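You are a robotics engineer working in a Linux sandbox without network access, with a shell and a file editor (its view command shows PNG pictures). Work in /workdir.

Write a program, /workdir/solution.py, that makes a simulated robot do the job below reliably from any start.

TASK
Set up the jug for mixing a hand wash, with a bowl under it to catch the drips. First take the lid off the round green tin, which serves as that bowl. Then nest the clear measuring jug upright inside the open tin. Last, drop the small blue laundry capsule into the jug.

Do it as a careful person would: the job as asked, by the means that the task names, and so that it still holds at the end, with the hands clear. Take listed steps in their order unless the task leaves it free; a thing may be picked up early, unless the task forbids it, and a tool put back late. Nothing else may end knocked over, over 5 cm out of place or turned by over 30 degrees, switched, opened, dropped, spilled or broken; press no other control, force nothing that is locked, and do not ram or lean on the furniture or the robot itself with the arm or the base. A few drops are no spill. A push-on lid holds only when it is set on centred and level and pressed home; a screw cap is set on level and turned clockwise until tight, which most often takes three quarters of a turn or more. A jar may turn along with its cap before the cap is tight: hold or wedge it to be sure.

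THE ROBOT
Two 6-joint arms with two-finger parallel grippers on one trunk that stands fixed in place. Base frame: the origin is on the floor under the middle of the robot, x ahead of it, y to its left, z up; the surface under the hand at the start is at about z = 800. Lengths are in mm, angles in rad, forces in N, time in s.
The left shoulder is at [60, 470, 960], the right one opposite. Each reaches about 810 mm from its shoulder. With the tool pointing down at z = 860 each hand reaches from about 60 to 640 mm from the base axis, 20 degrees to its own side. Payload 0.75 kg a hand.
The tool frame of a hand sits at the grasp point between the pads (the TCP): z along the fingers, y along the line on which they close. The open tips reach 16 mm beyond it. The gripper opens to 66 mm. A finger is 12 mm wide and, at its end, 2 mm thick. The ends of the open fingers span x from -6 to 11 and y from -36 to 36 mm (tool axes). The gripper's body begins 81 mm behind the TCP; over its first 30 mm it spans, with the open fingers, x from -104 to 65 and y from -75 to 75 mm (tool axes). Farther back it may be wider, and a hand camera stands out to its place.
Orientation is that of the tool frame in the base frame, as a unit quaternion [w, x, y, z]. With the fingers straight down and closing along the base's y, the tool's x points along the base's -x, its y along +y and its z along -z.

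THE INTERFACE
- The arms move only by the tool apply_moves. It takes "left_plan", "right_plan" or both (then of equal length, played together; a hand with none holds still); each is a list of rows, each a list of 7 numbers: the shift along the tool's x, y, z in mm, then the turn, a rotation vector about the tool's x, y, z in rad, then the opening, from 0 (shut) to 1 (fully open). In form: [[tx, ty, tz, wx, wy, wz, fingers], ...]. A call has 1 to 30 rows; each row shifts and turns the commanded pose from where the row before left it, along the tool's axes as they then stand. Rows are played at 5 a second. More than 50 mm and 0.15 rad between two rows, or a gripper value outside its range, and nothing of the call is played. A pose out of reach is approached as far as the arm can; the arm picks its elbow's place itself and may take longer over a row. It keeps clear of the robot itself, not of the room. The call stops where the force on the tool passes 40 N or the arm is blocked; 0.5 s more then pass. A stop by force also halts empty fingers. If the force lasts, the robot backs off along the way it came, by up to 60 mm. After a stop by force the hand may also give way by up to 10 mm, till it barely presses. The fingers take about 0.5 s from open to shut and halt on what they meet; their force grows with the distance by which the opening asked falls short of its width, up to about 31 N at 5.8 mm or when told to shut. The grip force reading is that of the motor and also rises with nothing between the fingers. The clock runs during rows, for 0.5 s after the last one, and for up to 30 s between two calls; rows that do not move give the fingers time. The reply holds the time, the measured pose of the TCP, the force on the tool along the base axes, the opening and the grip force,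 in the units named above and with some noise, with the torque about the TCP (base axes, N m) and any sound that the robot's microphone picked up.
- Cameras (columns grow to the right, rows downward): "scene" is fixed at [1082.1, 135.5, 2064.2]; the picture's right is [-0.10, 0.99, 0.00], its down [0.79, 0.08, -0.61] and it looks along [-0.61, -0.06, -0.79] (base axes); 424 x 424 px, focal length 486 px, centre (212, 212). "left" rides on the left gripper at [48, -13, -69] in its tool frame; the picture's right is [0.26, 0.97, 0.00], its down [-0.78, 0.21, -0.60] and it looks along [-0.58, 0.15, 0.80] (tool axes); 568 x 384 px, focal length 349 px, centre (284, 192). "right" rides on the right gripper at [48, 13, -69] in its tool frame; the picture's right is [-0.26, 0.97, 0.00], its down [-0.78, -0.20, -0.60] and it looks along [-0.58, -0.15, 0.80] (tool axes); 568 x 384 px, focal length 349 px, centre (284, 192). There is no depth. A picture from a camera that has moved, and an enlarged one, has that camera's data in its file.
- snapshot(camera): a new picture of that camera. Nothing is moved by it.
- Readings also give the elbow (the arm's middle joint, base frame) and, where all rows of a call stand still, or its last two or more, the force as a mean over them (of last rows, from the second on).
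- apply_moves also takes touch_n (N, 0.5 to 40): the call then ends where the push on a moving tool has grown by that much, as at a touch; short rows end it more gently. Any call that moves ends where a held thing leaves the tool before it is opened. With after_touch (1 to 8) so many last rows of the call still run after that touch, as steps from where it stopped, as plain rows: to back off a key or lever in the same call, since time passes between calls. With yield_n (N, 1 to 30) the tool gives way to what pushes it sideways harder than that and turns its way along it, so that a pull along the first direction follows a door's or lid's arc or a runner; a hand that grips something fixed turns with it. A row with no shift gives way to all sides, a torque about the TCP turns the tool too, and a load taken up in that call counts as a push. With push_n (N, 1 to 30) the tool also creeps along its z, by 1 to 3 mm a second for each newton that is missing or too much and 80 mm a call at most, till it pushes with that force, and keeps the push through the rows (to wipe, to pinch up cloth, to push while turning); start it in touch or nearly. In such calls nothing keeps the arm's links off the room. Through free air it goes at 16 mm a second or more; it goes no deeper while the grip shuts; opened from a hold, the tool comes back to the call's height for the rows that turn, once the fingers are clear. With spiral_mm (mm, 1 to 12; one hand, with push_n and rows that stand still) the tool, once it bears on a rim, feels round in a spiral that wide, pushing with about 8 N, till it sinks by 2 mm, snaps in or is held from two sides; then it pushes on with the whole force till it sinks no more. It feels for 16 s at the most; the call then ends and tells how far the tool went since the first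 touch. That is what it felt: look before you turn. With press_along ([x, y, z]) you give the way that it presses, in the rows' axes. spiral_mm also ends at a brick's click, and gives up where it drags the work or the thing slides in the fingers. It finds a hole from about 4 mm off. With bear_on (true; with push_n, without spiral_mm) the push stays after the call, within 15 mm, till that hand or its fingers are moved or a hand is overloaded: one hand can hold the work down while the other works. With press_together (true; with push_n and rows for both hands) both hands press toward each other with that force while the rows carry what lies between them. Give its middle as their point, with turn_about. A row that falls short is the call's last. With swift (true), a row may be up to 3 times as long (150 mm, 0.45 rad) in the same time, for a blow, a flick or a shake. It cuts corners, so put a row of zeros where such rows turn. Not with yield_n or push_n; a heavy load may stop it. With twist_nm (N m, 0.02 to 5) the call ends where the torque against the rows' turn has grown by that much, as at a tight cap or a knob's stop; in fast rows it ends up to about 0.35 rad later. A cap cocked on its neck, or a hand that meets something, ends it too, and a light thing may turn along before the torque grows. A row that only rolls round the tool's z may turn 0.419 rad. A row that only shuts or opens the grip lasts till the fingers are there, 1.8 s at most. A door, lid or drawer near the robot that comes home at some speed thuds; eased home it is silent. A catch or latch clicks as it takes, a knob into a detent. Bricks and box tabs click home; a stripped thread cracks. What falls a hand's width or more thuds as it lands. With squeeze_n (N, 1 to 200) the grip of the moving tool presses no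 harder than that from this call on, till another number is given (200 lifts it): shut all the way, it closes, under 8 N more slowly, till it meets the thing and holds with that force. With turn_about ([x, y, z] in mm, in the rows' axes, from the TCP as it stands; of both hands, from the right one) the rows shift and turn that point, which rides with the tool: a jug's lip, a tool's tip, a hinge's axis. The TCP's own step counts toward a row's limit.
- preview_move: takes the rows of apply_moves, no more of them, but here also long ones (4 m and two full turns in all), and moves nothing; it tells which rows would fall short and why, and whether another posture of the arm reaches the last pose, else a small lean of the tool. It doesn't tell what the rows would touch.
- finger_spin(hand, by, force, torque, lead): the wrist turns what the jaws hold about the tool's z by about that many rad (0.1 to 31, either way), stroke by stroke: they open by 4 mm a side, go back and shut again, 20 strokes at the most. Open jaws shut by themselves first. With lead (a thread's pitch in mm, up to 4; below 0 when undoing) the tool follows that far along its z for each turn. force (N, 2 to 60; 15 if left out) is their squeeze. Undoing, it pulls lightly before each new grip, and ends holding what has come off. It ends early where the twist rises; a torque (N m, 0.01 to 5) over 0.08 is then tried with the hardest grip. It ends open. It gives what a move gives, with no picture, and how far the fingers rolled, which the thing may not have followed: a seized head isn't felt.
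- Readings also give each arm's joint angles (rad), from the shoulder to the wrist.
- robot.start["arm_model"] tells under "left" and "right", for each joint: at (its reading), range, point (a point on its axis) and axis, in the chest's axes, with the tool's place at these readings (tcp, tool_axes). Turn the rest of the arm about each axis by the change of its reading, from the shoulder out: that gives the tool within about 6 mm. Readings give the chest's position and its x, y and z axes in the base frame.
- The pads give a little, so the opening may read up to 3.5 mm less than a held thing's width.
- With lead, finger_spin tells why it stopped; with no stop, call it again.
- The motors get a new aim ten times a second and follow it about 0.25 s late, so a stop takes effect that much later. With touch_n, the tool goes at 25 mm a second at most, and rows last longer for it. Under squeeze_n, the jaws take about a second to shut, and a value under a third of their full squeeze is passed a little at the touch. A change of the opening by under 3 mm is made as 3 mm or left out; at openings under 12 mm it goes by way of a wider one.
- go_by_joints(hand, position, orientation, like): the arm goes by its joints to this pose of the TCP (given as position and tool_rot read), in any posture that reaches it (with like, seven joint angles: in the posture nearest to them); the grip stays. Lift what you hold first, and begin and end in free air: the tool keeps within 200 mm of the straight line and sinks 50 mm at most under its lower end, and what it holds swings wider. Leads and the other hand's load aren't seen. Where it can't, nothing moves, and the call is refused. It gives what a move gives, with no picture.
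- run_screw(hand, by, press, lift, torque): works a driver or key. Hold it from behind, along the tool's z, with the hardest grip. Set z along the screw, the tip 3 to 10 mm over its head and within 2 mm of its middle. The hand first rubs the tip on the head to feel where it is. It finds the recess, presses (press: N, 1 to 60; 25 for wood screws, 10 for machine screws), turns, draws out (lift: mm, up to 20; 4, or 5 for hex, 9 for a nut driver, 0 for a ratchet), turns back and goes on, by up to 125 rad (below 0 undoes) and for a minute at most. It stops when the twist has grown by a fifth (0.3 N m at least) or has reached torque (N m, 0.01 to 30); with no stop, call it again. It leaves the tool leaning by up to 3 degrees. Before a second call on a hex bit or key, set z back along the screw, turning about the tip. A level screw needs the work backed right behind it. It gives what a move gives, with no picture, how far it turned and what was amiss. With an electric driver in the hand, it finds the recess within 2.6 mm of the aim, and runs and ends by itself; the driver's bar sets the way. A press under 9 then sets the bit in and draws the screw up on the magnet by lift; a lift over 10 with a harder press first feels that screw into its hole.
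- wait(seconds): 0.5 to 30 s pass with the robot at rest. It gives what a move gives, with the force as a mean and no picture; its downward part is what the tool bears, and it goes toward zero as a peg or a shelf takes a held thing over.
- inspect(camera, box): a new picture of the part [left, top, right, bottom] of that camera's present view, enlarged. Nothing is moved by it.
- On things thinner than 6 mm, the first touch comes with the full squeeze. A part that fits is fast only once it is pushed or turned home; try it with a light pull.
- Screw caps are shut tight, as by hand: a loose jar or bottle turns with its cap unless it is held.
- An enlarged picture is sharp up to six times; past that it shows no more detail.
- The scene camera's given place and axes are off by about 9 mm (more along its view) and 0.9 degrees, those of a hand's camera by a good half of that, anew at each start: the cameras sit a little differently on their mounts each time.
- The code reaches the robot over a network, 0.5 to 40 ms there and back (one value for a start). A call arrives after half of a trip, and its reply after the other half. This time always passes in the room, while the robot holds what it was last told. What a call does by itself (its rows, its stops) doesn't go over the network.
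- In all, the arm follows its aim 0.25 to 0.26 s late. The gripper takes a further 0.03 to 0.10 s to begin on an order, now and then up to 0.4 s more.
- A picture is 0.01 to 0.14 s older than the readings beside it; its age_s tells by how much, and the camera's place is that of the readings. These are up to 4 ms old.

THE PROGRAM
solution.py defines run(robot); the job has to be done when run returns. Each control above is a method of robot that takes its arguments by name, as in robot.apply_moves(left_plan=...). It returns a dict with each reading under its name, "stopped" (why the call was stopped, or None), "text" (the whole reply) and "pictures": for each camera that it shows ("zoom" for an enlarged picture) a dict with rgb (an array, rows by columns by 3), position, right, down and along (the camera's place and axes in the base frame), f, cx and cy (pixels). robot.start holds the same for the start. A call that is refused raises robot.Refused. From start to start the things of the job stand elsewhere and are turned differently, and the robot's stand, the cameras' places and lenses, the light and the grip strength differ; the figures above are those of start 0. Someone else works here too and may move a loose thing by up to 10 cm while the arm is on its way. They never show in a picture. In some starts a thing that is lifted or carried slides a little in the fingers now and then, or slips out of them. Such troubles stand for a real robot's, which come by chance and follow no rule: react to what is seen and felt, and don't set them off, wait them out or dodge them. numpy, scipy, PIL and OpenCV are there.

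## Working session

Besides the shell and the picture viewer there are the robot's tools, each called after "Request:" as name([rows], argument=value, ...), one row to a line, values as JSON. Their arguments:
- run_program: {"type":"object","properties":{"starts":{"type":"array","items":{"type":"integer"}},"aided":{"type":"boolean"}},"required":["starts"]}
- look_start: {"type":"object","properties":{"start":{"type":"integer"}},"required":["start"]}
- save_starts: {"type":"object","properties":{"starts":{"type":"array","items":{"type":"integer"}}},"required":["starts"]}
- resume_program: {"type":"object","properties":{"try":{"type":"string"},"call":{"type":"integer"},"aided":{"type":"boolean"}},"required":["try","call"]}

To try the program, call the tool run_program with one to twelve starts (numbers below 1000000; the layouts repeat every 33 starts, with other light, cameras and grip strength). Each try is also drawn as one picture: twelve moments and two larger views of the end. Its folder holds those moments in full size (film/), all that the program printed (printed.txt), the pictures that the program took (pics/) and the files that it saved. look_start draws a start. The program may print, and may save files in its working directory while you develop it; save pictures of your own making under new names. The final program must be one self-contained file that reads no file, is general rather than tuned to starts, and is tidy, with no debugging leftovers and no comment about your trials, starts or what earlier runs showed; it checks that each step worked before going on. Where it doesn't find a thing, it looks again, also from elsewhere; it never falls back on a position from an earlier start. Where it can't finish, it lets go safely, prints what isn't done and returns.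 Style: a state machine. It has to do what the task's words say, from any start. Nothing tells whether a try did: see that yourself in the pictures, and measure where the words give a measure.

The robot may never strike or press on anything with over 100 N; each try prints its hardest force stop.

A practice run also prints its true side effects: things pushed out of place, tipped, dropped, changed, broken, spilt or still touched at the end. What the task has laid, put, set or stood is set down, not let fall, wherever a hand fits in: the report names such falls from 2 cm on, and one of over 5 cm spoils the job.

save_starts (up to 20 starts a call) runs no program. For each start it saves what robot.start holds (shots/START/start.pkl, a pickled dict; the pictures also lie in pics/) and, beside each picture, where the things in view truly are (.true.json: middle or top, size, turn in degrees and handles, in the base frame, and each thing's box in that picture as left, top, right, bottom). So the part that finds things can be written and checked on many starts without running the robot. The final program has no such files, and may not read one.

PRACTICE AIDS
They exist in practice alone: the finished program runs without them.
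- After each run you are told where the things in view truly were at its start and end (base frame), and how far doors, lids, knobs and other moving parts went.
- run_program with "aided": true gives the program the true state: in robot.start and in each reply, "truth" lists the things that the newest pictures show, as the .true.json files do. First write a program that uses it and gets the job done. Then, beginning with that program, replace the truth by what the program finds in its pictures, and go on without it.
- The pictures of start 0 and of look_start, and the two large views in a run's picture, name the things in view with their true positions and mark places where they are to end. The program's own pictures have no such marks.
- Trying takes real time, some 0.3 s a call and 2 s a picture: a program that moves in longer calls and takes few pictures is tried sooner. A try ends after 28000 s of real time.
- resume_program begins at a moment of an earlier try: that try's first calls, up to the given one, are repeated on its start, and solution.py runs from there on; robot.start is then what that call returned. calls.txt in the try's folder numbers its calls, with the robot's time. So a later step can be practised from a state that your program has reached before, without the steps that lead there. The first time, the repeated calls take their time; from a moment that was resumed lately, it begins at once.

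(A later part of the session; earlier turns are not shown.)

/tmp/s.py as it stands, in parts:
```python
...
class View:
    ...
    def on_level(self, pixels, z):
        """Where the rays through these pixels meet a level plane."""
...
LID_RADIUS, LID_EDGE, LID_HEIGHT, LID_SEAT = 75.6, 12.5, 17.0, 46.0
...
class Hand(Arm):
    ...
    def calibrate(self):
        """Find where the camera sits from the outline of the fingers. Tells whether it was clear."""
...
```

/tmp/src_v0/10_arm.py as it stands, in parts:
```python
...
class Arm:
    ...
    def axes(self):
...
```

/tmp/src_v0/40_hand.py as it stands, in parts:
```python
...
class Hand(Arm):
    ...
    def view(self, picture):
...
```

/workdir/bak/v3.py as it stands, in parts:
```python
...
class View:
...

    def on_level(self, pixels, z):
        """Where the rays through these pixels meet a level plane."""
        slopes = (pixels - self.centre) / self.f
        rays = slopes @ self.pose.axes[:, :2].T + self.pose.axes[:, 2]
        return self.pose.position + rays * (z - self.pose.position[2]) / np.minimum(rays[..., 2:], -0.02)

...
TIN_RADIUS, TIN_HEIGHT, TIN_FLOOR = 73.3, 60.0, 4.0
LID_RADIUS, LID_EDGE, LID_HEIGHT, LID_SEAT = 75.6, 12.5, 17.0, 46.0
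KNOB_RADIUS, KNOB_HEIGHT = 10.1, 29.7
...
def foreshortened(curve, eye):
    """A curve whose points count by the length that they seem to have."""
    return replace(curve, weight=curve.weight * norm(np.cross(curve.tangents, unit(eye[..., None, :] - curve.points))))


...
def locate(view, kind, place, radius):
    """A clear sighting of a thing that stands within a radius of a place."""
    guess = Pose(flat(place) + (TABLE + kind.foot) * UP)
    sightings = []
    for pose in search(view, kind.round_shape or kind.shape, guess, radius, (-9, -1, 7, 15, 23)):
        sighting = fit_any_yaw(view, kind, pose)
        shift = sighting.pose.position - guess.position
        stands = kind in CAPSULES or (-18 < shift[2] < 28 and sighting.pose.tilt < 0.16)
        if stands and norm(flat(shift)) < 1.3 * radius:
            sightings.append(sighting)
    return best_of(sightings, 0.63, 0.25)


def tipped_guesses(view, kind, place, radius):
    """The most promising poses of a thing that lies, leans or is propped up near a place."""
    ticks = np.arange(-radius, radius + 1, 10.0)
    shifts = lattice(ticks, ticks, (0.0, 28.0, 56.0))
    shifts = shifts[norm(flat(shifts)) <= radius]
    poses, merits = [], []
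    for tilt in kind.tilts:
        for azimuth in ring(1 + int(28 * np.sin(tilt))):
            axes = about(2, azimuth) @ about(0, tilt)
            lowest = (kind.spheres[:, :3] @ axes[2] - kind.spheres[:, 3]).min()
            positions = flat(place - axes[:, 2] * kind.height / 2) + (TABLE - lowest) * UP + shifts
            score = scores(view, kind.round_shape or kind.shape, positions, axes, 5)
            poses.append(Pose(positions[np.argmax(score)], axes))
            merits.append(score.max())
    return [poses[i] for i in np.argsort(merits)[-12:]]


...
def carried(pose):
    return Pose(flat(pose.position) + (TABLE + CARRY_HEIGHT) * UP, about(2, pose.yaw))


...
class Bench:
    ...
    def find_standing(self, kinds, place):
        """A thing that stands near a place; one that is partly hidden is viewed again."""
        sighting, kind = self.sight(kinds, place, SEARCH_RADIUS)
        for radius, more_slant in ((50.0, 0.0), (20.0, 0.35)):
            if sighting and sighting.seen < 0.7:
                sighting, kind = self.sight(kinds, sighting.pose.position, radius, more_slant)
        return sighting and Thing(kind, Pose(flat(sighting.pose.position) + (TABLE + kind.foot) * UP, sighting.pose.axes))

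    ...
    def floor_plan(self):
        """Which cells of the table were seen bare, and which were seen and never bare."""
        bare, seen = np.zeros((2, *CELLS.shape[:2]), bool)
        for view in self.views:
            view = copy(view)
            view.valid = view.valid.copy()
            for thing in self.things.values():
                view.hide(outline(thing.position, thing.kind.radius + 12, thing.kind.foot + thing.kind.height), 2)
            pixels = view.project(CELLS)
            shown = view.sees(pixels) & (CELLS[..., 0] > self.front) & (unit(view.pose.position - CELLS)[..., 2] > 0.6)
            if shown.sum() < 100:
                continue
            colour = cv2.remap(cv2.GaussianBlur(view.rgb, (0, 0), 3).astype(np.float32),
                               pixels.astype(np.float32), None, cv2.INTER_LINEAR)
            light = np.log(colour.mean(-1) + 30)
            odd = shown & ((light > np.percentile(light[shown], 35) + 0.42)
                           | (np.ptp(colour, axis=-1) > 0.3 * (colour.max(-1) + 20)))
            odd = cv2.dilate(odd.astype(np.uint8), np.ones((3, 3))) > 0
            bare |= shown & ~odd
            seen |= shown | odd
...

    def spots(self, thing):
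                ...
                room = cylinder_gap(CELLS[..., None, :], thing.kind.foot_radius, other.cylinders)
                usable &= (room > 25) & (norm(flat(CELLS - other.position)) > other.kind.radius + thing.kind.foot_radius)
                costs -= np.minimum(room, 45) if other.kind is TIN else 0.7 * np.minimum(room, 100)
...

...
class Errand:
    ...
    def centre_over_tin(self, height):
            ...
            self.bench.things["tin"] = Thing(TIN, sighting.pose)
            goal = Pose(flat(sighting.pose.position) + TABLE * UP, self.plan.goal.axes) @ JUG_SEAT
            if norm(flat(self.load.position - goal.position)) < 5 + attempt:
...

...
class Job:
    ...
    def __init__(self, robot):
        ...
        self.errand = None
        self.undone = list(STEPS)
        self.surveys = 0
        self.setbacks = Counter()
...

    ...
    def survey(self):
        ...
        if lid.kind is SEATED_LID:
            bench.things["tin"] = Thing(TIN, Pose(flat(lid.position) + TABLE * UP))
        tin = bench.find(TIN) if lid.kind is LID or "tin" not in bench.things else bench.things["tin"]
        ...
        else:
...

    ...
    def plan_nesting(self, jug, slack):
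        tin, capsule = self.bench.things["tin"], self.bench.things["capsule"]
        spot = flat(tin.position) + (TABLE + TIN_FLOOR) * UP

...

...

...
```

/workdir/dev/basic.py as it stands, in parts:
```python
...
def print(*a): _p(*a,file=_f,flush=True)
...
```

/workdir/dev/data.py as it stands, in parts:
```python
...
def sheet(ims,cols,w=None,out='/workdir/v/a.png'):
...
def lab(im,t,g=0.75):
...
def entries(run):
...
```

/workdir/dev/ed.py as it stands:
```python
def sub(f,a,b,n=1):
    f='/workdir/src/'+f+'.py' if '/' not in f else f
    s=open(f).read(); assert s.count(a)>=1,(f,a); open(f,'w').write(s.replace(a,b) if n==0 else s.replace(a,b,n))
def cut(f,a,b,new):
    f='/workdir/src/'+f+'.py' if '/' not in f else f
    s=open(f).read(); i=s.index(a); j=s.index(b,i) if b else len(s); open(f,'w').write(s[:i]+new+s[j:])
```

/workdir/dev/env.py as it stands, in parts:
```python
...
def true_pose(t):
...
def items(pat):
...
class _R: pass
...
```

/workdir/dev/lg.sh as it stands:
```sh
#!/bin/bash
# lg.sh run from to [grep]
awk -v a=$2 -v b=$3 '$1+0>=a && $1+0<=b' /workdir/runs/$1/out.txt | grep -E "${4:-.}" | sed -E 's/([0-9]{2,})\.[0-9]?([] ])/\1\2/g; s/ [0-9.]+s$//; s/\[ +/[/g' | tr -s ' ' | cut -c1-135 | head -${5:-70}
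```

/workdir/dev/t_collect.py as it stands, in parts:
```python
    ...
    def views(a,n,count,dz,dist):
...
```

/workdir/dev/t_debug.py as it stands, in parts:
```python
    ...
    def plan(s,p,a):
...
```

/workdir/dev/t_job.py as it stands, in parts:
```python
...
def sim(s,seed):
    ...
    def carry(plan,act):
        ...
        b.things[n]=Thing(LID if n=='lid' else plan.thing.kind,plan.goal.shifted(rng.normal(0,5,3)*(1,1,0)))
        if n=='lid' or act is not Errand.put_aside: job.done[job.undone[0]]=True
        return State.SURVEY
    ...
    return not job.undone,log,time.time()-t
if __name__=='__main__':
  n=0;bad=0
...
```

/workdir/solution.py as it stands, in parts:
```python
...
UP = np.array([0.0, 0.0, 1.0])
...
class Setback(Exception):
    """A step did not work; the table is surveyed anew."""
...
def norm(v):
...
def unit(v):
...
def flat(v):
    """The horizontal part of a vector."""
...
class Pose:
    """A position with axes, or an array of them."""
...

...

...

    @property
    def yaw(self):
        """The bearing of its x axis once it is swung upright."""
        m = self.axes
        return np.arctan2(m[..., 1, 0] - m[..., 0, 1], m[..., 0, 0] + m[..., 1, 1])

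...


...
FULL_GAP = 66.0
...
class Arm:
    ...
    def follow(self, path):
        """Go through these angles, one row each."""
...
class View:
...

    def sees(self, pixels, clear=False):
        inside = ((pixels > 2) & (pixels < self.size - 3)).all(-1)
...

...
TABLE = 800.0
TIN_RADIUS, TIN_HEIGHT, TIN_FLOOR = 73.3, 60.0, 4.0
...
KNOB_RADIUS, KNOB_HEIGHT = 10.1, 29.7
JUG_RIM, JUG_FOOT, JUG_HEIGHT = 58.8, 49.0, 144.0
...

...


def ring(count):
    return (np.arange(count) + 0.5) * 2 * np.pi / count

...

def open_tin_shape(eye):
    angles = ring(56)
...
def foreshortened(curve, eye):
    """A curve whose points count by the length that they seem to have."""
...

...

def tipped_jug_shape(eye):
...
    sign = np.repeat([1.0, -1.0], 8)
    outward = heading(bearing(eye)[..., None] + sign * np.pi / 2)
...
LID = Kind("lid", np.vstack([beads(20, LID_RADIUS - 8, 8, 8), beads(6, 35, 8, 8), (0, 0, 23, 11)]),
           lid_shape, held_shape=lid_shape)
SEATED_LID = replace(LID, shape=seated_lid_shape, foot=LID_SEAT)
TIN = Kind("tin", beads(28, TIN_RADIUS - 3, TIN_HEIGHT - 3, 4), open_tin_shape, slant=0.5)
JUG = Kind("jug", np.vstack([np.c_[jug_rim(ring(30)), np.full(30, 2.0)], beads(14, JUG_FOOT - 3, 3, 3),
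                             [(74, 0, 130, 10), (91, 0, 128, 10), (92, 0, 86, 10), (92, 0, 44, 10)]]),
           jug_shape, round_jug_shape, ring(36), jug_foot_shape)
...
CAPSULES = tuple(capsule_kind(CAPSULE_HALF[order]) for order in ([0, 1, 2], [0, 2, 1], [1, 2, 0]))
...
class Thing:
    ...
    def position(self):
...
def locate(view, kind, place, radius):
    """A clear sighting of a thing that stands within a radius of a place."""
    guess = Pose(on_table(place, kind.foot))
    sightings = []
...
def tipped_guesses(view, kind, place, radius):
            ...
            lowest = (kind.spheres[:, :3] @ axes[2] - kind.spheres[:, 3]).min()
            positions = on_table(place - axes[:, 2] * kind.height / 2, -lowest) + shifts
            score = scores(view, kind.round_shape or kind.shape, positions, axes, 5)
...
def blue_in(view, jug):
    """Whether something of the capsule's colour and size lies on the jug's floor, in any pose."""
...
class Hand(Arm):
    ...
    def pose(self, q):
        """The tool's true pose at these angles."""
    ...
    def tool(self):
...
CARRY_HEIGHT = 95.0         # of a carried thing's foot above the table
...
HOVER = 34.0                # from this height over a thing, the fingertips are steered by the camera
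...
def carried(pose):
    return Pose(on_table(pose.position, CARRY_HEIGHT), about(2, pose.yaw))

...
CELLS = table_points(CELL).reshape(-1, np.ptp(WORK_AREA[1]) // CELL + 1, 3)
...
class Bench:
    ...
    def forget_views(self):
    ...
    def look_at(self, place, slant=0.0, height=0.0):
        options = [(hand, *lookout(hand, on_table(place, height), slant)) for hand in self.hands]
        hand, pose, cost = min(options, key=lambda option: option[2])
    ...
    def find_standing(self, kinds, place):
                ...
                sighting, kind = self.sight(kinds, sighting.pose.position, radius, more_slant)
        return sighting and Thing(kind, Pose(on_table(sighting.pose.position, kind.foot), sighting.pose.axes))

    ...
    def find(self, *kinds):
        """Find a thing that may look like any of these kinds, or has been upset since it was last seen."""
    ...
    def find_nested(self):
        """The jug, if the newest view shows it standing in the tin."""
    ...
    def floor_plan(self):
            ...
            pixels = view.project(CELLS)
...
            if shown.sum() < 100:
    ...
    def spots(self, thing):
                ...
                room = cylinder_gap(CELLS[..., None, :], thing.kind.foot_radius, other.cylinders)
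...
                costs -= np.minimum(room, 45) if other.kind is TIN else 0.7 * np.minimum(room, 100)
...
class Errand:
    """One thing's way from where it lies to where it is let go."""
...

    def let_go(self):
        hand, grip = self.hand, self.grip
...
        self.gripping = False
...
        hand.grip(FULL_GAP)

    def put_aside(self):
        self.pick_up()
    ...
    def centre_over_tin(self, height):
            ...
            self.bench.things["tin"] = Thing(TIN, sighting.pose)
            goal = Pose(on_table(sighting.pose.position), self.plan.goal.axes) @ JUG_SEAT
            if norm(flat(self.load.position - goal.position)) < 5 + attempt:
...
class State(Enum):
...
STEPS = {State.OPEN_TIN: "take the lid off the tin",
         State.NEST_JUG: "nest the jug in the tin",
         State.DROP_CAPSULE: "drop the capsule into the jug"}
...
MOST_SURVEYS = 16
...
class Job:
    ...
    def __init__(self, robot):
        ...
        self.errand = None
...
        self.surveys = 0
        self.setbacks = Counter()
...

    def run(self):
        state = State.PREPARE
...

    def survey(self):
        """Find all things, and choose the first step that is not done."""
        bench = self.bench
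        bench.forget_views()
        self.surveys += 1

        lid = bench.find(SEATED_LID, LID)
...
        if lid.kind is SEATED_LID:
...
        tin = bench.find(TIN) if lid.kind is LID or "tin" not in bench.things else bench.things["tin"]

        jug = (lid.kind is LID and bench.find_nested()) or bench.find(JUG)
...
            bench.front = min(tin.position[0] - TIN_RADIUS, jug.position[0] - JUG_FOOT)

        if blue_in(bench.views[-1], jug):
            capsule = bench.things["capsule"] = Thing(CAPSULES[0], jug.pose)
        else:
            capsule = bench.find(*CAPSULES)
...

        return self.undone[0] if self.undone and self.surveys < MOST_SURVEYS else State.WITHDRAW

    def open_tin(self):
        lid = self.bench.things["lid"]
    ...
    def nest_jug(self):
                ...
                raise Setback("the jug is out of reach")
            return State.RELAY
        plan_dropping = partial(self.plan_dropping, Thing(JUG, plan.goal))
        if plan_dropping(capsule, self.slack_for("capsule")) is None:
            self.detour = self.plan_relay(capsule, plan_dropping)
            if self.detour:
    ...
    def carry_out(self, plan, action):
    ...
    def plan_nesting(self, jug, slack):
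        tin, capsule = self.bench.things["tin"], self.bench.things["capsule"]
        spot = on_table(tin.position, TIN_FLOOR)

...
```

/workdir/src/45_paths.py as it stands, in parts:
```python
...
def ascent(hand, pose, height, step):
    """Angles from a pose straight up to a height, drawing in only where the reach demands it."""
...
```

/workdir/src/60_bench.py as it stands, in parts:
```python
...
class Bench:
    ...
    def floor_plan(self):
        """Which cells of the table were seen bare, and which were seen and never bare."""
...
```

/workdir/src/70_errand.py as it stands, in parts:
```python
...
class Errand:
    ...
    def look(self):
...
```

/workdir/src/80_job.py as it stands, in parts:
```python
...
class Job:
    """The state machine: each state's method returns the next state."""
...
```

```bash
cd /workdir && cat > /tmp/x.py <<'E'
from ed import *
cut('30_vision','    def on_level(','    def sees(','')
sub('35_shapes','LID_RADIUS, LID_EDGE, LID_HEIGHT, LID_SEAT = 75.6, 12.5, 17.0, 46.0','LID_RADIUS, LID_EDGE, LID_SEAT = 75.6, 12.5, 46.0')
sub('35_shapes','''    return replace(curve, weight=curve.weight * norm(np.cross(curve.tangents, unit(eye[..., None, :] - curve.points))))''',
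'''    rays = unit(eye[..., None, :] - curve.points)
    return replace(curve, weight=curve.weight * norm(np.cross(curve.tangents, rays)))''')
sub('35_shapes','''def tipped_jug_shape(eye):
''','''def tipped_jug_shape(eye):
    """The jug from any side, with its spout and its handle."""
''')
sub('35_shapes','''def ring(count):''','''def on_table(place, height=0.0):
    """The point at a height above the table, straight over or under a place."""
    return flat(place) + (TABLE + height) * UP


def ring(count):''')
sub('37_things','Pose(flat(place) + (TABLE + kind.foot) * UP)','Pose(on_table(place, kind.foot))')
sub('37_things','flat(place - axes[:, 2] * kind.height / 2) + (TABLE - lowest) * UP + shifts','on_table(place - axes[:, 2] * kind.height / 2, -lowest) + shifts')
sub('50_plans','flat(pose.position) + (TABLE + CARRY_HEIGHT) * UP','on_table(pose.position, CARRY_HEIGHT)')
sub('60_bench','flat(place) + (TABLE + height) * UP','on_table(place, height)')
sub('60_bench','flat(sighting.pose.position) + (TABLE + kind.foot) * UP','on_table(sighting.pose.position, kind.foot)')
sub('70_errand','flat(sighting.pose.position) + TABLE * UP','on_table(sighting.pose.position)')
sub('80_job','flat(lid.position) + TABLE * UP','on_table(lid.position)')
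sub('80_job','flat(tin.position) + (TABLE + TIN_FLOOR) * UP','on_table(tin.position, TIN_FLOOR)')
sub('60_bench','''            shown = view.sees(pixels) & (CELLS[..., 0] > self.front) & (unit(view.pose.position - CELLS)[..., 2] > 0.6)''',
'''            from_above = unit(view.pose.position - CELLS)[..., 2] > 0.6
            shown = view.sees(pixels) & from_above & (CELLS[..., 0] > self.front)''')
sub('60_bench','''                usable &= (room > 25) & (norm(flat(CELLS - other.position)) > other.kind.radius + thing.kind.foot_radius)''',
'''                outside = norm(flat(CELLS - other.position)) > other.kind.radius + thing.kind.foot_radius
                usable &= outside & (room > 25)''')
cut('70_errand','    def let_go(self):','    def put_aside','''    def let_go(self):
        hand, grip = self.hand, self.grip
        hand.grip(max(grip.open_gap - 10, hand.gap + 12), 4, squeeze_n=200)
        self.gripping = False
        hand.follow(ascent(hand, hand.tool, hand.tool.position[2] + grip.depth + HOVER, 10.0))
        hand.grip(FULL_GAP)

''')
# job: what is done is noted as soon as it is seen
sub('80_job','        self.undone = list(STEPS)\n','        self.done = dict.fromkeys(STEPS, False)\n')
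sub('80_job','''    def run(self):''','''    @property
    def undone(self):
        return [step for step in STEPS if not self.done[step]]

    def run(self):''')
cut('80_job','    def survey(self):','    def open_tin','''    def survey(self):
        """Find all things, and choose the first step that is not done."""
        bench = self.bench
        bench.forget_views()
        self.surveys += 1

        lid = bench.find(SEATED_LID, LID)
        self.done[State.OPEN_TIN] = lid.kind is LID
        if lid.kind is SEATED_LID:
            bench.things["tin"] = Thing(TIN, Pose(on_table(lid.position)))
        tin = bench.find(TIN) if lid.kind is LID or "tin" not in bench.things else bench.things["tin"]

        jug = (lid.kind is LID and bench.find_nested()) or bench.find(JUG)
        self.done[State.NEST_JUG] = norm(jug.position - tin.position) < JUG_FOOT and jug.pose.tilt < 0.12
        if not np.isfinite(bench.front):
            bench.front = min(tin.position[0] - TIN_RADIUS, jug.position[0] - JUG_FOOT)

        if blue_in(bench.views[-1], jug):
            capsule = bench.things["capsule"] = Thing(CAPSULES[0], jug.pose)
        else:
            capsule = bench.find(*CAPSULES)
        self.done[State.DROP_CAPSULE] = norm(capsule.position - jug.position) < JUG_FOOT - 5

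        return self.undone[0] if self.undone and self.surveys < MOST_SURVEYS else State.WITHDRAW

''')
sub('80_job','''                return State.RELAY
        return self.carry_out(plan, Errand.nest)''','''                return State.RELAY
        if norm(capsule.position - plan.goal.position) < TIN_RADIUS:
            raise Setback("the capsule lies in the tin")
        return self.carry_out(plan, Errand.nest)''')
sub('/workdir/dev/t_job.py','job.undone.pop(0)','job.done[job.undone[0]]=True')
E
cd dev && python3 - < /tmp/x.py; cd .. && cat src/*.py dev/t_debug.py > solution.py && python3 -c "exec(open('solution.py').read())" && awk 'length>116{print FILENAME":"FNR}' src/*.py; sed -n 1,22p src/45_paths.py; cd dev && timeout 500 python3 t_job.py '[0]' | tail -8 | cut -c1-120
```

```text
# ---------------------------------------------------------------- clear paths

# Spheres (x, y, z, radius) that cover the hand, in tool axes; a finger's y counts from its pad.
BODY_SPHERES = np.array(
    [(x, y, -91, 16) for x in (-5, 13) for y in (-62, -37, -12, 12, 37, 62)]
    + [(52, 13, -85, 15), (52, -13, -85, 15), (-88, 0, -121, 28), (-60, 0, -132, 24),
       (0, 0, -125, 36), (0, 0, -165, 34), (0, 0, -200, 36)], float)
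FINGER_SPHERES = np.array(
    [(2.5, 1, 10, 5), (2.5, 4, -4, 8), (-4, 9, -20, 10), (9, 9, -20, 10), (-10, 14, -38, 13),
     (13, 14, -38, 13), (-14, 16, -57, 15), (17, 16, -57, 15)], float)
PATH_CLEARANCE = 30.0

# Upright cylinders (x, y, top, radius) that are so wide that they stand for level layers.
TABLE_TOP = (0.0, 0.0, TABLE + 5, 3000.0)
ROBOT_STAND = (-9840.0, 0.0, TABLE + 40, 10000.0)
SMALL_THINGS = (0.0, 0.0, TABLE + 45, 3000.0)       # a layer in which anything may lie
ALL_THINGS = (0.0, 0.0, TABLE + 150, 3000.0)


def hand_spheres(gap):
0 16 put_:lidR0.0@380,-320 put_:jugL0.7@350,40 nest:jugR0.3 drop:capL5.5 7s
0 18 put_:lidR0.0@440,-340 put_:jugL0.7@390,20 put_:capR7.3@560,-480 nest:jugR0.2 drop:capR1.4 5s
0 25 put_:lidR0.2@500,-290 put_:jugL4.3@440,70 nest:jugR2.0 drop:capL4.7 6s
0 26 put_:lidR0.2@500,-220 put_:capR8.1@540,-420 nest:jugL0.8 drop:capR2.0 3s
0 of 33 failed
```

Request:
run_program(starts=[212,213,214,215,216,217,218,219,220,221,222,223], aided=true)

```text
start 212: the program ran to its end; ended at 218 s after 126 calls; force stops 0; side effects: none; picture: runs/024_start212/film.png
truly, at the start (base frame, mm): mending tin middle [370.0, -204.0, 830.0], turned -90.0 degrees; measuring jug middle [311.0, 136.0, 872.0], turned -162.0 degrees; laundry capsule middle [525.0, -140.0, 809.0], turned 6.0 degrees; lid middle [370.0, -204.0, 863.0], turned -90.0 degrees; thread spool middle [470.0, 196.0, 821.0], turned -90.0 degrees; chevron reflector middle [554.0, -330.0, 800.0], its own corners [[527.0, -292.0, 800.0], [527.0, -368.0, 800.0], [590.0, -330.0, 800.0], [590.0, -330.0, 800.0]], 100% lying open
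truly, at the end (base frame, mm): mending tin middle [370.0, -203.0, 830.0], turned -90.0 degrees; measuring jug middle [351.0, -196.0, 876.0], turned 172.0 degrees; laundry capsule middle [356.0, -209.0, 817.0], turned -126.0 degrees; lid middle [383.0, -401.0, 817.0], turned -87.0 degrees; lint roller middle [310.0, -700.0, 826.0], turned -78.0 degrees; ruler middle [410.0, -700.0, 801.0], turned -94.0 degrees; pencil middle [470.0, -680.0, 804.0], turned -81.0 degrees; dial middle [570.0, -640.0, 848.0], turned to 0.0 degrees (shut 0.0, open 355.0)
truly, parts that move: dial turns from 0 (shut) to 355 (open) degrees: 0 at the start, 0 to 0 on the way, 0 at the end

start 213: the program ran to its end; ended at 194 s after 121 calls; force stops 0; side effects: none; picture: runs/024_start213/film.png
truly, at the start (base frame, mm): mending tin middle [320.0, -130.0, 830.0], turned -90.0 degrees; measuring jug middle [303.0, 60.0, 872.0], turned 78.0 degrees; laundry capsule middle [471.0, -59.0, 809.0], turned -61.0 degrees; lid middle [320.0, -130.0, 863.0], turned -90.0 degrees; thread spool middle [420.0, 270.0, 821.0], turned -90.0 degrees; chevron reflector middle [504.0, -330.0, 800.0], its own corners [[477.0, -292.0, 800.0], [477.0, -368.0, 800.0], [540.0, -330.0, 800.0], [540.0, -330.0, 800.0]], 100% lying open
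truly, at the end (base frame, mm): mending tin middle [318.0, -132.0, 830.0], turned -90.0 degrees; measuring jug middle [314.0, -118.0, 876.0], turned 116.0 degrees; laundry capsule middle [309.0, -122.0, 826.0], turned -4.0 degrees; lid middle [343.0, -334.0, 817.0], turned -82.0 degrees; lint roller middle [260.0, -700.0, 826.0], turned -78.0 degrees; ruler middle [360.0, -700.0, 801.0], turned -94.0 degrees; dial middle [520.0, -640.0, 848.0], turned to 0.0 degrees (shut 0.0, open 355.0); pencil middle [420.0, -680.0, 804.0], turned -81.0 degrees; thread spool middle [420.0, 270.0, 821.0], turned -90.0 degrees; reflector strip middle [520.0, 560.0, 800.0], its own corners [[513.0, 631.0, 800.0], [503.0, 491.0, 800.0], [527.0, 489.0, 800.0], [537.0, 629.0, 800.0]], 100% lying open; kitchen timer middle [520.0, -640.0, 817.0], turned -102.0 degrees
truly, parts that move: dial turns from 0 (shut) to 355 (open) degrees: 0 at the start, 0 to 0 on the way, 0 at the end

start 214: the program ran to its end; ended at 325 s after 175 calls; force stops 0; side effects: none; picture: runs/024_start214/film.png
truly, at the start (base frame, mm): mending tin middle [422.0, -130.0, 830.0], turned -90.0 degrees; measuring jug middle [352.0, 214.0, 872.0], turned -113.0 degrees; laundry capsule middle [530.0, 8.0, 809.0], turned 160.0 degrees; lid middle [422.0, -130.0, 863.0], turned -90.0 degrees; thread spool middle [522.0, 270.0, 821.0], turned -90.0 degrees
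truly, at the end (base frame, mm): mending tin middle [422.0, -130.0, 830.0], turned -90.0 degrees; measuring jug middle [407.0, -139.0, 876.0], turned -143.0 degrees; laundry capsule middle [416.0, -148.0, 817.0], turned -150.0 degrees; lid middle [425.0, -327.0, 817.0], turned -95.0 degrees; lint roller middle [310.0, -750.0, 826.0], turned -78.0 degrees
truly, parts that move: dial turns from 0 (shut) to 355 (open) degrees: 0 at the start, 0 to 0 on the way, 0 at the end

start 215: the program ran to its end; ended at 213 s after 129 calls; force stops 0; side effects: none; picture: runs/024_start215/film.png
truly, at the start (base frame, mm): mending tin middle [370.0, -325.0, 830.0], turned -90.0 degrees; measuring jug middle [322.0, 6.0, 872.0], turned 120.0 degrees; laundry capsule middle [538.0, -150.0, 809.0], turned 76.0 degrees; lid middle [370.0, -325.0, 863.0], turned -90.0 degrees; chevron reflector middle [554.0, -430.0, 800.0], its own corners [[527.0, -392.0, 800.0], [527.0, -468.0, 800.0], [590.0, -430.0, 800.0], [590.0, -430.0, 800.0]], 100% lying open; reflector strip middle [570.0, 460.0, 800.0], its own corners [[563.0, 531.0, 800.0], [553.0, 391.0, 800.0], [578.0, 389.0, 800.0], [588.0, 529.0, 800.0]], 100% lying open
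truly, at the end (base frame, mm): mending tin middle [370.0, -325.0, 830.0], turned -90.0 degrees; measuring jug middle [361.0, -310.0, 876.0], turned 132.0 degrees; laundry capsule middle [357.0, -337.0, 817.0], turned 38.0 degrees; lid middle [403.0, -504.0, 817.0], turned -88.0 degrees; pressing cloth middle [463.0, 699.0, 801.0], its own corners [[296.0, 816.0, 801.0], [300.0, 592.0, 801.0], [620.0, 591.0, 801.0], [616.0, 815.0, 801.0]], 100% lying open
truly, parts that move: dial turns from 0 (shut) to 355 (open) degrees: 0 at the start, 0 to 0 on the way, 0 at the end

start 216: the program ran to its end; ended at 436 s after 239 calls; force stops 0; side effects: none; picture: runs/024_start216/film.png
truly, at the start (base frame, mm): mending tin middle [420.0, -146.0, 830.0], turned -90.0 degrees; measuring jug middle [449.0, 112.0, 872.0], turned -153.0 degrees; laundry capsule middle [532.0, -123.0, 809.0], turned -118.0 degrees; lid middle [420.0, -146.0, 863.0], turned -90.0 degrees; thread spool middle [520.0, 254.0, 821.0], turned -90.0 degrees
truly, at the end (base frame, mm): mending tin middle [420.0, -146.0, 830.0], turned -90.0 degrees; measuring jug middle [405.0, -146.0, 876.0], turned -172.0 degrees; laundry capsule middle [422.0, -156.0, 817.0], turned -127.0 degrees; lint roller middle [360.0, -600.0, 826.0], turned -78.0 degrees; ruler middle [460.0, -600.0, 801.0], turned -94.0 degrees; lid middle [480.0, -342.0, 817.0], turned -95.0 degrees; pencil middle [520.0, -580.0, 804.0], turned -81.0 degrees; linen spray bottle trigger middle [620.0, -729.0, 980.0], turned to -0.0 degrees (shut 0.0, open 20.0)
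truly, parts that move: dial turns from 0 (shut) to 355 (open) degrees: 0 at the start, 0 to 0.9 on the way, 0.8 at the end; linen spray bottle trigger turns from 0 (shut) to 20 (open) degrees: -0 at the start, -0 to -0 on the way, -0 at the end
RELAY: the right arm stopped: stopped in row 6 (right hand): the held thing left the tool; the commanded pose is now the measured one

start 217: the program ran to its end; ended at 247 s after 144 calls; force stops 0; side effects: none; picture: runs/024_start217/film.png
truly, at the start (base frame, mm): mending tin middle [370.0, -265.0, 830.0], turned -90.0 degrees; measuring jug middle [330.0, 58.0, 872.0], turned -147.0 degrees; laundry capsule middle [519.0, -98.0, 809.0], turned -97.0 degrees; lid middle [370.0, -265.0, 863.0], turned -90.0 degrees; thread spool middle [470.0, 135.0, 821.0], turned -90.0 degrees; chevron reflector middle [554.0, -380.0, 800.0], its own corners [[527.0, -342.0, 800.0], [527.0, -418.0, 800.0], [590.0, -380.0, 800.0], [590.0, -380.0, 800.0]], 100% lying open
truly, at the end (base frame, mm): mending tin middle [369.0, -264.0, 830.0], turned -90.0 degrees; measuring jug middle [351.0, -262.0, 876.0], turned -173.0 degrees; laundry capsule middle [377.0, -268.0, 817.0], turned 88.0 degrees; lid middle [371.0, -462.0, 817.0], turned -87.0 degrees; lint roller middle [310.0, -750.0, 826.0], turned -78.0 degrees; ruler middle [410.0, -750.0, 801.0], turned -94.0 degrees
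NEST_JUG: the jug is no longer where it was

start 218: the program ran to its end; ended at 229 s after 131 calls; force stops 0; side effects: none; picture: runs/024_start218/film.png
truly, at the start (base frame, mm): mending tin middle [370.0, -76.0, 830.0], turned -90.0 degrees; measuring jug middle [353.0, 104.0, 872.0], turned -89.0 degrees; laundry capsule middle [508.0, 12.0, 809.0], turned -7.0 degrees; lid middle [370.0, -76.0, 863.0], turned -90.0 degrees; thread spool middle [470.0, 324.0, 821.0], turned -90.0 degrees
truly, at the end (base frame, mm): mending tin middle [369.0, -76.0, 830.0], turned -91.0 degrees; measuring jug middle [368.0, -93.0, 876.0], turned -93.0 degrees; laundry capsule middle [387.0, -66.0, 829.0], turned -112.0 degrees; thread spool middle [470.0, 324.0, 821.0], turned -90.0 degrees

start 219: the program ran to its end; ended at 235 s after 134 calls; force stops 0; side effects: none; picture: runs/024_start219/film.png
truly, at the start (base frame, mm): mending tin middle [370.0, -28.0, 830.0], turned -90.0 degrees; measuring jug middle [363.0, 248.0, 872.0], turned 4.0 degrees; laundry capsule middle [488.0, 139.0, 809.0], turned -76.0 degrees; lid middle [370.0, -28.0, 863.0], turned -90.0 degrees; thread spool middle [470.0, 372.0, 821.0], turned -90.0 degrees; chevron reflector middle [554.0, -430.0, 800.0], its own corners [[527.0, -392.0, 800.0], [527.0, -468.0, 800.0], [590.0, -430.0, 800.0], [590.0, -430.0, 800.0]], 100% lying open
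truly, at the end (base frame, mm): mending tin middle [370.0, -28.0, 830.0], turned -90.0 degrees; measuring jug middle [386.0, -36.0, 876.0], turned -30.0 degrees; laundry capsule middle [384.0, -33.0, 829.0], turned -49.0 degrees; lid middle [374.0, -238.0, 817.0], turned -109.0 degrees; chevron reflector middle [554.0, -430.0, 800.0], its own corners [[527.0, -392.0, 800.0], [527.0, -468.0, 800.0], [590.0, -430.0, 800.0], [590.0, -430.0, 800.0]], 100% lying open

start 220: the program ran to its end; ended at 275 s after 149 calls; force stops 0; side effects: none; picture: runs/024_start220/film.png
truly, at the start (base frame, mm): mending tin middle [370.0, -47.0, 830.0], turned -90.0 degrees; measuring jug middle [331.0, 348.0, 872.0], turned 117.0 degrees; laundry capsule middle [523.0, 217.0, 809.0], turned -131.0 degrees; thread spool middle [470.0, 353.0, 821.0], turned -90.0 degrees; chevron reflector middle [554.0, -380.0, 800.0], its own corners [[527.0, -342.0, 800.0], [527.0, -418.0, 800.0], [590.0, -380.0, 800.0], [590.0, -380.0, 800.0]], 100% lying open
truly, at the end (base frame, mm): mending tin middle [370.0, -47.0, 830.0], turned -90.0 degrees; measuring jug middle [372.0, -30.0, 876.0], turned 80.0 degrees; laundry capsule middle [355.0, -56.0, 817.0], turned -95.0 degrees; thread spool middle [470.0, 353.0, 821.0], turned -90.0 degrees; lint roller middle [310.0, -750.0, 826.0], turned -78.0 degrees; ruler middle [410.0, -750.0, 801.0], turned -94.0 degrees
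truly, parts that move: dial turns from 0 (shut) to 355 (open) degrees: 0 at the start, 0 to 0 on the way, 0 at the end
NEST_JUG: the jug is no longer where it was

start 221: the program ran to its end; ended at 221 s after 126 calls; force stops 0; side effects: none; picture: runs/024_start221/film.png
truly, at the start (base frame, mm): mending tin middle [370.0, -39.0, 830.0], turned -90.0 degrees; measuring jug middle [320.0, 259.0, 872.0], turned -144.0 degrees; laundry capsule middle [469.0, 183.0, 809.0], turned 74.0 degrees; thread spool middle [470.0, 361.0, 821.0], turned -90.0 degrees; reflector strip middle [570.0, 510.0, 800.0], its own corners [[563.0, 581.0, 800.0], [553.0, 441.0, 800.0], [577.0, 439.0, 800.0], [587.0, 579.0, 800.0]], 100% lying open
truly, at the end (base frame, mm): mending tin middle [370.0, -40.0, 830.0], turned -91.0 degrees; measuring jug middle [364.0, -56.0, 876.0], turned -109.0 degrees; laundry capsule middle [380.0, -42.0, 829.0], turned 47.0 degrees; thread spool middle [470.0, 361.0, 821.0], turned -90.0 degrees; lint roller middle [310.0, -750.0, 826.0], turned -78.0 degrees; ruler middle [410.0, -750.0, 801.0], turned -94.0 degrees
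truly, parts that move: dial turns from 0 (shut) to 355 (open) degrees: 0 at the start, 0 to 0 on the way, 0 at the end

start 222: the program ran to its end; ended at 285 s after 174 calls; force stops 0; side effects: none; picture: runs/024_start222/film.png
truly, at the start (base frame, mm): mending tin middle [420.0, -248.0, 830.0], turned -90.0 degrees; measuring jug middle [376.0, 47.0, 872.0], turned 128.0 degrees; laundry capsule middle [569.0, -213.0, 809.0], turned -73.0 degrees; lid middle [420.0, -248.0, 863.0], turned -90.0 degrees
truly, at the end (base frame, mm): mending tin middle [420.0, -249.0, 830.0], turned -90.0 degrees; measuring jug middle [409.0, -242.0, 876.0], turned 148.0 degrees; laundry capsule middle [409.0, -241.0, 817.0], turned 23.0 degrees; lid middle [457.0, -438.0, 817.0], turned -81.0 degrees
NEST_JUG: the tin is not under the jug

start 223: the program ran to its end; ended at 325 s after 170 calls; force stops 0; side effects: none; picture: runs/024_start223/film.png
truly, at the start (base frame, mm): mending tin middle [470.0, -97.0, 830.0], turned -90.0 degrees; measuring jug middle [442.0, 139.0, 872.0], turned 100.0 degrees; laundry capsule middle [571.0, 135.0, 809.0], turned 178.0 degrees; lid middle [470.0, -97.0, 863.0], turned -90.0 degrees
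truly, at the end (base frame, mm): mending tin middle [471.0, -96.0, 830.0], turned -90.0 degrees; measuring jug middle [468.0, -82.0, 876.0], turned 98.0 degrees; laundry capsule middle [493.0, -93.0, 817.0], turned 104.0 degrees
```

```bash
cd /workdir; python3 dev/sumr.py '024*' 4 | cut -c1-120; dev/lg.sh 024_start216 0 999 'PLAN' 12 | sed 's/offs.*//'; ls runs/024_start216/dbg/map*
```

```text
024_start212 OPEN NEST DROP WITH 126 END t=218 MB 199 cpu 45
024_start213 OPEN NEST DROP WITH 121 END t=194 MB 193 cpu 45
     75 #30 track_held jug0 NONE 0.4s
024_start214 OPEN NEST RELA NEST DROP WITH 175 END t=325 MB 199 cpu 74
     123 #51 track_held jug0 NO 0.39/0.62 [ 438.5 -133. 874.9] tilt 6.6 yaw -147 err [19.5 1.4 7.9] 0.3s
024_start215 OPEN NEST DROP WITH 129 END t=213 MB 196 cpu 48
     80 #31 track_held jug0 NO 0.24/0.73 [ 364.9 -345.5 906.4] tilt 7.6 yaw 117 err [ 3.4 -17.3 9.4] 0.4s
     86 #37 track_held jug0 NO 0.48/0.64 [ 369.2 -318.4 842.9] tilt 0.7 yaw 121 err [ 0.7 1.9 -2.1] 0.3s
     87 #39 track_held jug0 NO 0.49/0.64 [ 370.1 -319. 842.5] tilt 1.0 yaw 122 err [ 1.5 1.2 -2.5] 0.3s
024_start216 OPEN NEST RELA NEST RELA RECO NEST RELA NEST DROP WITH 239 END t=436 MB 193 cpu 87
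     114 !! ['stopped in row 6 (right hand): the held thing left the tool; the commanded pose is now the measured one']
     114 PRINT RELAY: the right arm stopped: stopped in row 6 (right hand): the held thing left the tool; the commanded 
     186 #72 track_held jug0 NO 0.46/0.50 [ 432. -160.9 905.3] tilt 4.1 yaw -173 err [ 11.2 -10.1 3.3] 0.3s
     192 #78 track_held jug0 NO 0.43/0.45 [ 422.2 -154.3 847.3] tilt 0.2 yaw -173 err [ 5.4 -5.5 4.3] 0.3s
024_start217 OPEN NEST RECO NEST DROP WITH 144 END t=248 MB 198 cpu 56
     63 #24 track jug0 NO 0.24/0.52 [380. 93. 803.8] tilt 3.4 yaw -150 err [ 25.4 123.2 3.8] 1.1s
     63 PRINT NEST_JUG: the jug is no longer where it was
024_start218 OPEN NEST DROP WITH 131 END t=229 MB 193 cpu 47
     77 #31 track_held jug0 NO 0.39/0.57 [382.2 -78.5 879.6] tilt 1.1 yaw -95 err [ -2. -11.5 -8.4] 0.3s
024_start219 OPEN NEST DROP WITH 134 END t=235 MB 193 cpu 48
024_start220 OPEN NEST RECO NEST DROP WITH 149 END t=275 MB 194 cpu 57
     65 #24 track jug0 NO 0.23/0.38 [360.8 296.4 776.1] tilt 0.3 yaw 119 err [-17.2 33.6 -23.9] 0.9s
     65 PRINT NEST_JUG: the jug is no longer where it was
024_start221 OPEN NEST DROP WITH 126 END t=221 MB 195 cpu 47
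     83 #35 track_held jug0 NO 0.45/0.70 [366.7 -44.5 860.3] tilt 0.4 yaw -109 err [ 1.4 -2.8 3.3] 0.3s
024_start222 OPEN NEST RECO NEST DROP WITH 174 END t=285 MB 193 cpu 66
     84 #38 track tin0 NO 0.32/0.26 [ 428.2 -251.9 794.2] tilt 0.3 yaw -0 err [ 8.2 -2.9 -5.8] 2.0s
     84 #39 locate tin0 NO 0.30/0.27 [ 323.4 -157.9 813.1] tilt 2.1 yaw 0 err [-96.6 91.1 13.1] 2.2s
     84 PRINT NEST_JUG: the tin is not under the jug
024_start223 OPEN NEST RELA NEST DROP WITH 170 END t=325 MB 197 cpu 82
23 PLAN put_aside lid right cost 0.0 lean -0.14 az 172 goal [480 -340 800] q [0.8 0.7 1.3 -0.1 1.1 -2.2] 
66 PLAN put_aside jug left cost 0.9 lean -0.26 az -94 goal [400 20 800] q [-0.7 0.6 1.4 0.2 1. 1.9] 
104 PLAN put_aside capsule right cost 8.0 lean 0.15 az -56 goal [590 -490 800] q [0.6 1.1 0.7 -0.1 1.3 0.6] 
127 PLAN put_aside capsule right cost 6.1 lean -0.30 az 101 goal [590 -490 800] q [0.7 1. 0.9 -0.1 1. -2.7] 
170 PLAN nest jug right cost 0.3 lean -0.44 az 86 goal [425 -155 804 ] q [0.9 0.7 1.1 -0.3 1. -2.3] 
211 PLAN drop capsule right cost 1.5 lean -0.15 az 180 goal [425 -149 927] q [-0.1 1. 1. 0.2 1.2 1.8] 
runs/024_start216/dbg/map021.png
runs/024_start216/dbg/map023.png
runs/024_start216/dbg/map064.png
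runs/024_start216/dbg/map066.png
runs/024_start216/dbg/map102.png
runs/024_start216/dbg/map104.png
runs/024_start216/dbg/map125.png
runs/024_start216/dbg/map127.png
```

```bash
cd /workdir && dev/lg.sh 024_start216 138 156 . 20; ls runs/024_start216/pics | grep png | sed -n '44,62p' | tr '\n' ' '; python3 - <<'E'
import sys;sys.path.insert(0,'dev')
from data import *
import cv2
ims=[]
for e in entries('runs/024_start216'):
    if e['name']=='snapshot' and (e['n']==127 or 141<e['n']<150): ims.append(lab(list(e['reply']['pictures'].values())[0]['rgb'],str(e['n'])))
    if e['n']==150: print({k:(t['centre'],t.get('size')) for k,t in e['truth'].items() if 'timer' in k or 'dial' in k or 'spray' in k}); break
ims=[ims[0],ims[-1],cv2.imread('runs/024_start216/dbg/map127.png')[...,::-1]]+[cv2.imread('runs/024_start222/dbg/%03d.jpg'%i)[...,::-1] for i in (36,37,38)]
sheet(ims,3,420)
E
```

```text
138 grip 0.0 35 [544 -128 817]
139 move r [544 -128 835] miss [2.3 1.5 8.6] F [-3.2 -2.4 -8.9] gap 35 str 552
141 move r [543 -130 914] miss [1.8 0.6 8.7] F [-2.4 -1.9 -8.9] gap 35 str 563
143 move r [569 -352 914] miss [2. 0.7 9.3] F [14 3.8 -2.6] gap 35 str 499
145 move r [585 -488 914] miss [0.9 0. 11] F [-17 0.4 -2. ] gap 35 str 501
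147 move r [585 -488 831] miss [1.9 0.9 4.8] F [4.4 -0.5 5.5] gap 35 str 483
148 push -2.5 [586 -486 833] F [1.4 -0.9 5.7]
149 push -2.5 [587 -486 831] F [4.3 -1.7 5.3]
150 push -2.5 [587 -486 829] F [5.3 -0.1 4.6]
151 push -2.5 [587 -486 827 ] F [4.4 -0.4 5.7]
152 push -2.5 [586 -486 823] F [-0.4 -0.5 4.2]
153 push -2.5 [587 -486 822] F [4.1 -0.4 5.4]
154 push -2.5 [587 -486 818] F [2.7 -0.1 4.7]
155 push -2.5 [587 -486 816] F [4.1 0. 6.7]
156 push -2.5 [588 -486 816] F [-4.1 -0.3 5.5]
154_right.png 158_right.png 161_right.png 163_right.png 165_right.png 168_right.png 170_right.png 173_right.png 175_right.png 194_right.png 196_right.png 199_right.png 201_right.png 204_right.png 206_right.png 209_right.png 211_right.png 214_right.png 216_right.png {'dial': ([620.0, -540.0, 848.0], None), 'kitchen timer': ([620.0, -540.0, 817.0], [62.0, 62.0, 34.0]), 'linen spray bottle': ([610.0, -700.0, 912.0], [99.0, 52.0, 225.0])}
```

View /workdir/v/a.png

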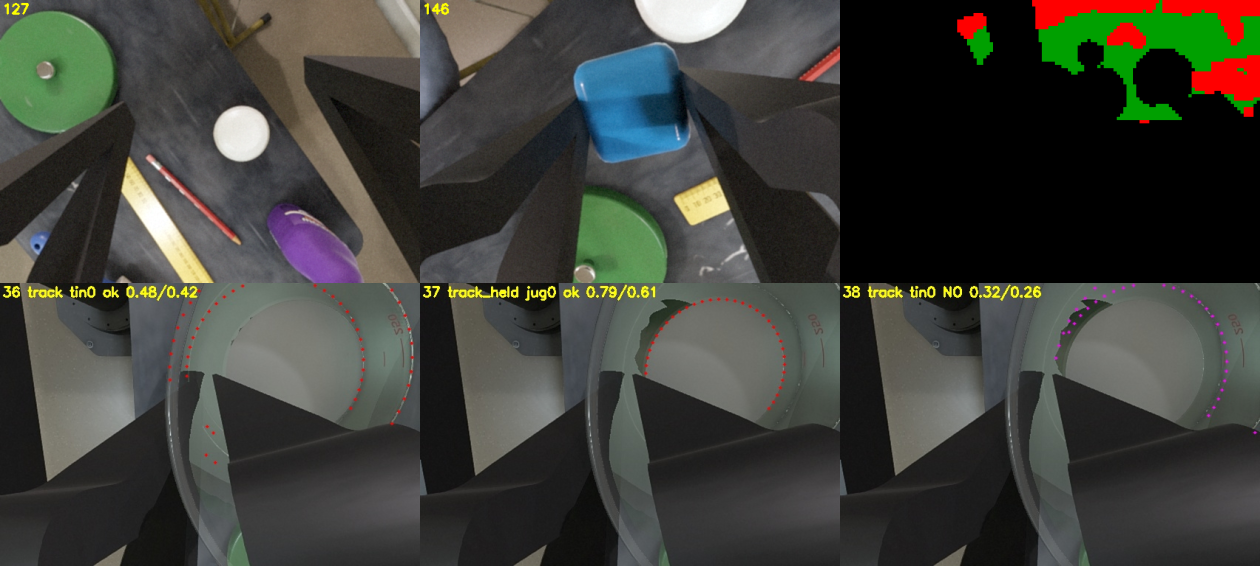

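```bash
cd /workdir && dev/lg.sh 024_start222 78 84 'move|tin0' 9; cat > dev/t_floor.py <<'E'
"""per-view floor labels: python3 t_floor.py run n0 n1"""
from env import *
import env
def views_of(run,n0,n1):
    V=[]
    for e in entries('/workdir/runs/'+run):
        if e['n']==0: r=env._R();r.start=e['reply'];b=Job(r).bench;H={h.side:h for h in b.hands};cal=set()
        if e['name']=='snapshot' and e['args']['camera']!='scene':
            c=e['args']['camera'];b.link.readings=e['state'];b.link.picture=lambda c:e['reply']['pictures'][c]
            if c not in cal: H[c].calibrate();cal.add(c)
            elif n0<=e['n']<=n1: V.append((e['n'],H[c].look()))
        if e['n']>=n1: break
    T=e['truth'];K={'lid':LID,'mending tin':TIN,'measuring jug':JUG,'laundry capsule':CAPSULES[0]}
    b.things={k.name:Thing(k,true_pose(T[n])) for n,k in K.items() if n in T};b.front=min(b.things['tin'].position[0]-73,b.things['jug'].position[0]-49)
    if 'lid' in b.things and b.things['lid'].position[2]>830: b.things['lid']=Thing(SEATED_LID,b.things['lid'].pose)
    return b,V
def pic(b,t=''):
    x=b.floor_plan();im=cv2.resize(np.dstack([x[1]*255,x[0]*160,x[0]*0]).astype(np.uint8)[::-1,::-1],None,fx=3,fy=3,interpolation=0);cv2.putText(im,t,(2,150),0,.5,(255,255,255));im[-1]=im[:,-1]=128;return im
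if __name__=='__main__':
    b,V=views_of(sys.argv[1],int(sys.argv[2]),int(sys.argv[3]));ims=[]
    for n,v in V: b.views=[v];ims.append(pic(b,str(n)))
    b.views=[v for n,v in V];ims.append(pic(b,'all'))
    while len(ims)%3: ims.append(ims[0]*0)
    cv2.imwrite('/workdir/v/a.png',np.vstack([np.hstack(ims[i:i+3]) for i in range(0,len(ims),3)])[...,::-1])
E
cd dev && python3 t_floor.py 024_start216 117 127
```

```text
78 #32 track tin0 ok 0.49/0.55 [420 -251 799] tilt 0.3 yaw -0 err [0.9 -2.4 -0.6]
79 move r [364 -260 982] miss [0.5 -1. 2.5] F [2.2 -0.5 5.5] gap 6.1 str 397
80 #34 track tin0 ok 0.49/0.51 [420 -250 799] tilt 0.3 yaw -0 err [0.5 -1.4 -0.3]
81 move r [364 -260 955] miss [1.3 -0.2 0.1] F [1.5 0.1 5. ] gap 6.1 str 384
82 #36 track tin0 ok 0.48/0.42 [412 -250 811] tilt 3.0 yaw -0 err [-7.2 -1.2 11]
83 move r [356 -259 955] miss [0.1 0.2 -6.4] F [15 4.6 -2.4] gap 6.1 str 376
84 #38 track tin0 NO 0.32/0.26 [428 -251 794] tilt 0.3 yaw -0 err [8.2 -2.9 -5.8]
84 #39 locate tin0 NO 0.30/0.27 [323 -157 813] tilt 2.1 yaw 0 err [-96 91 13]
```

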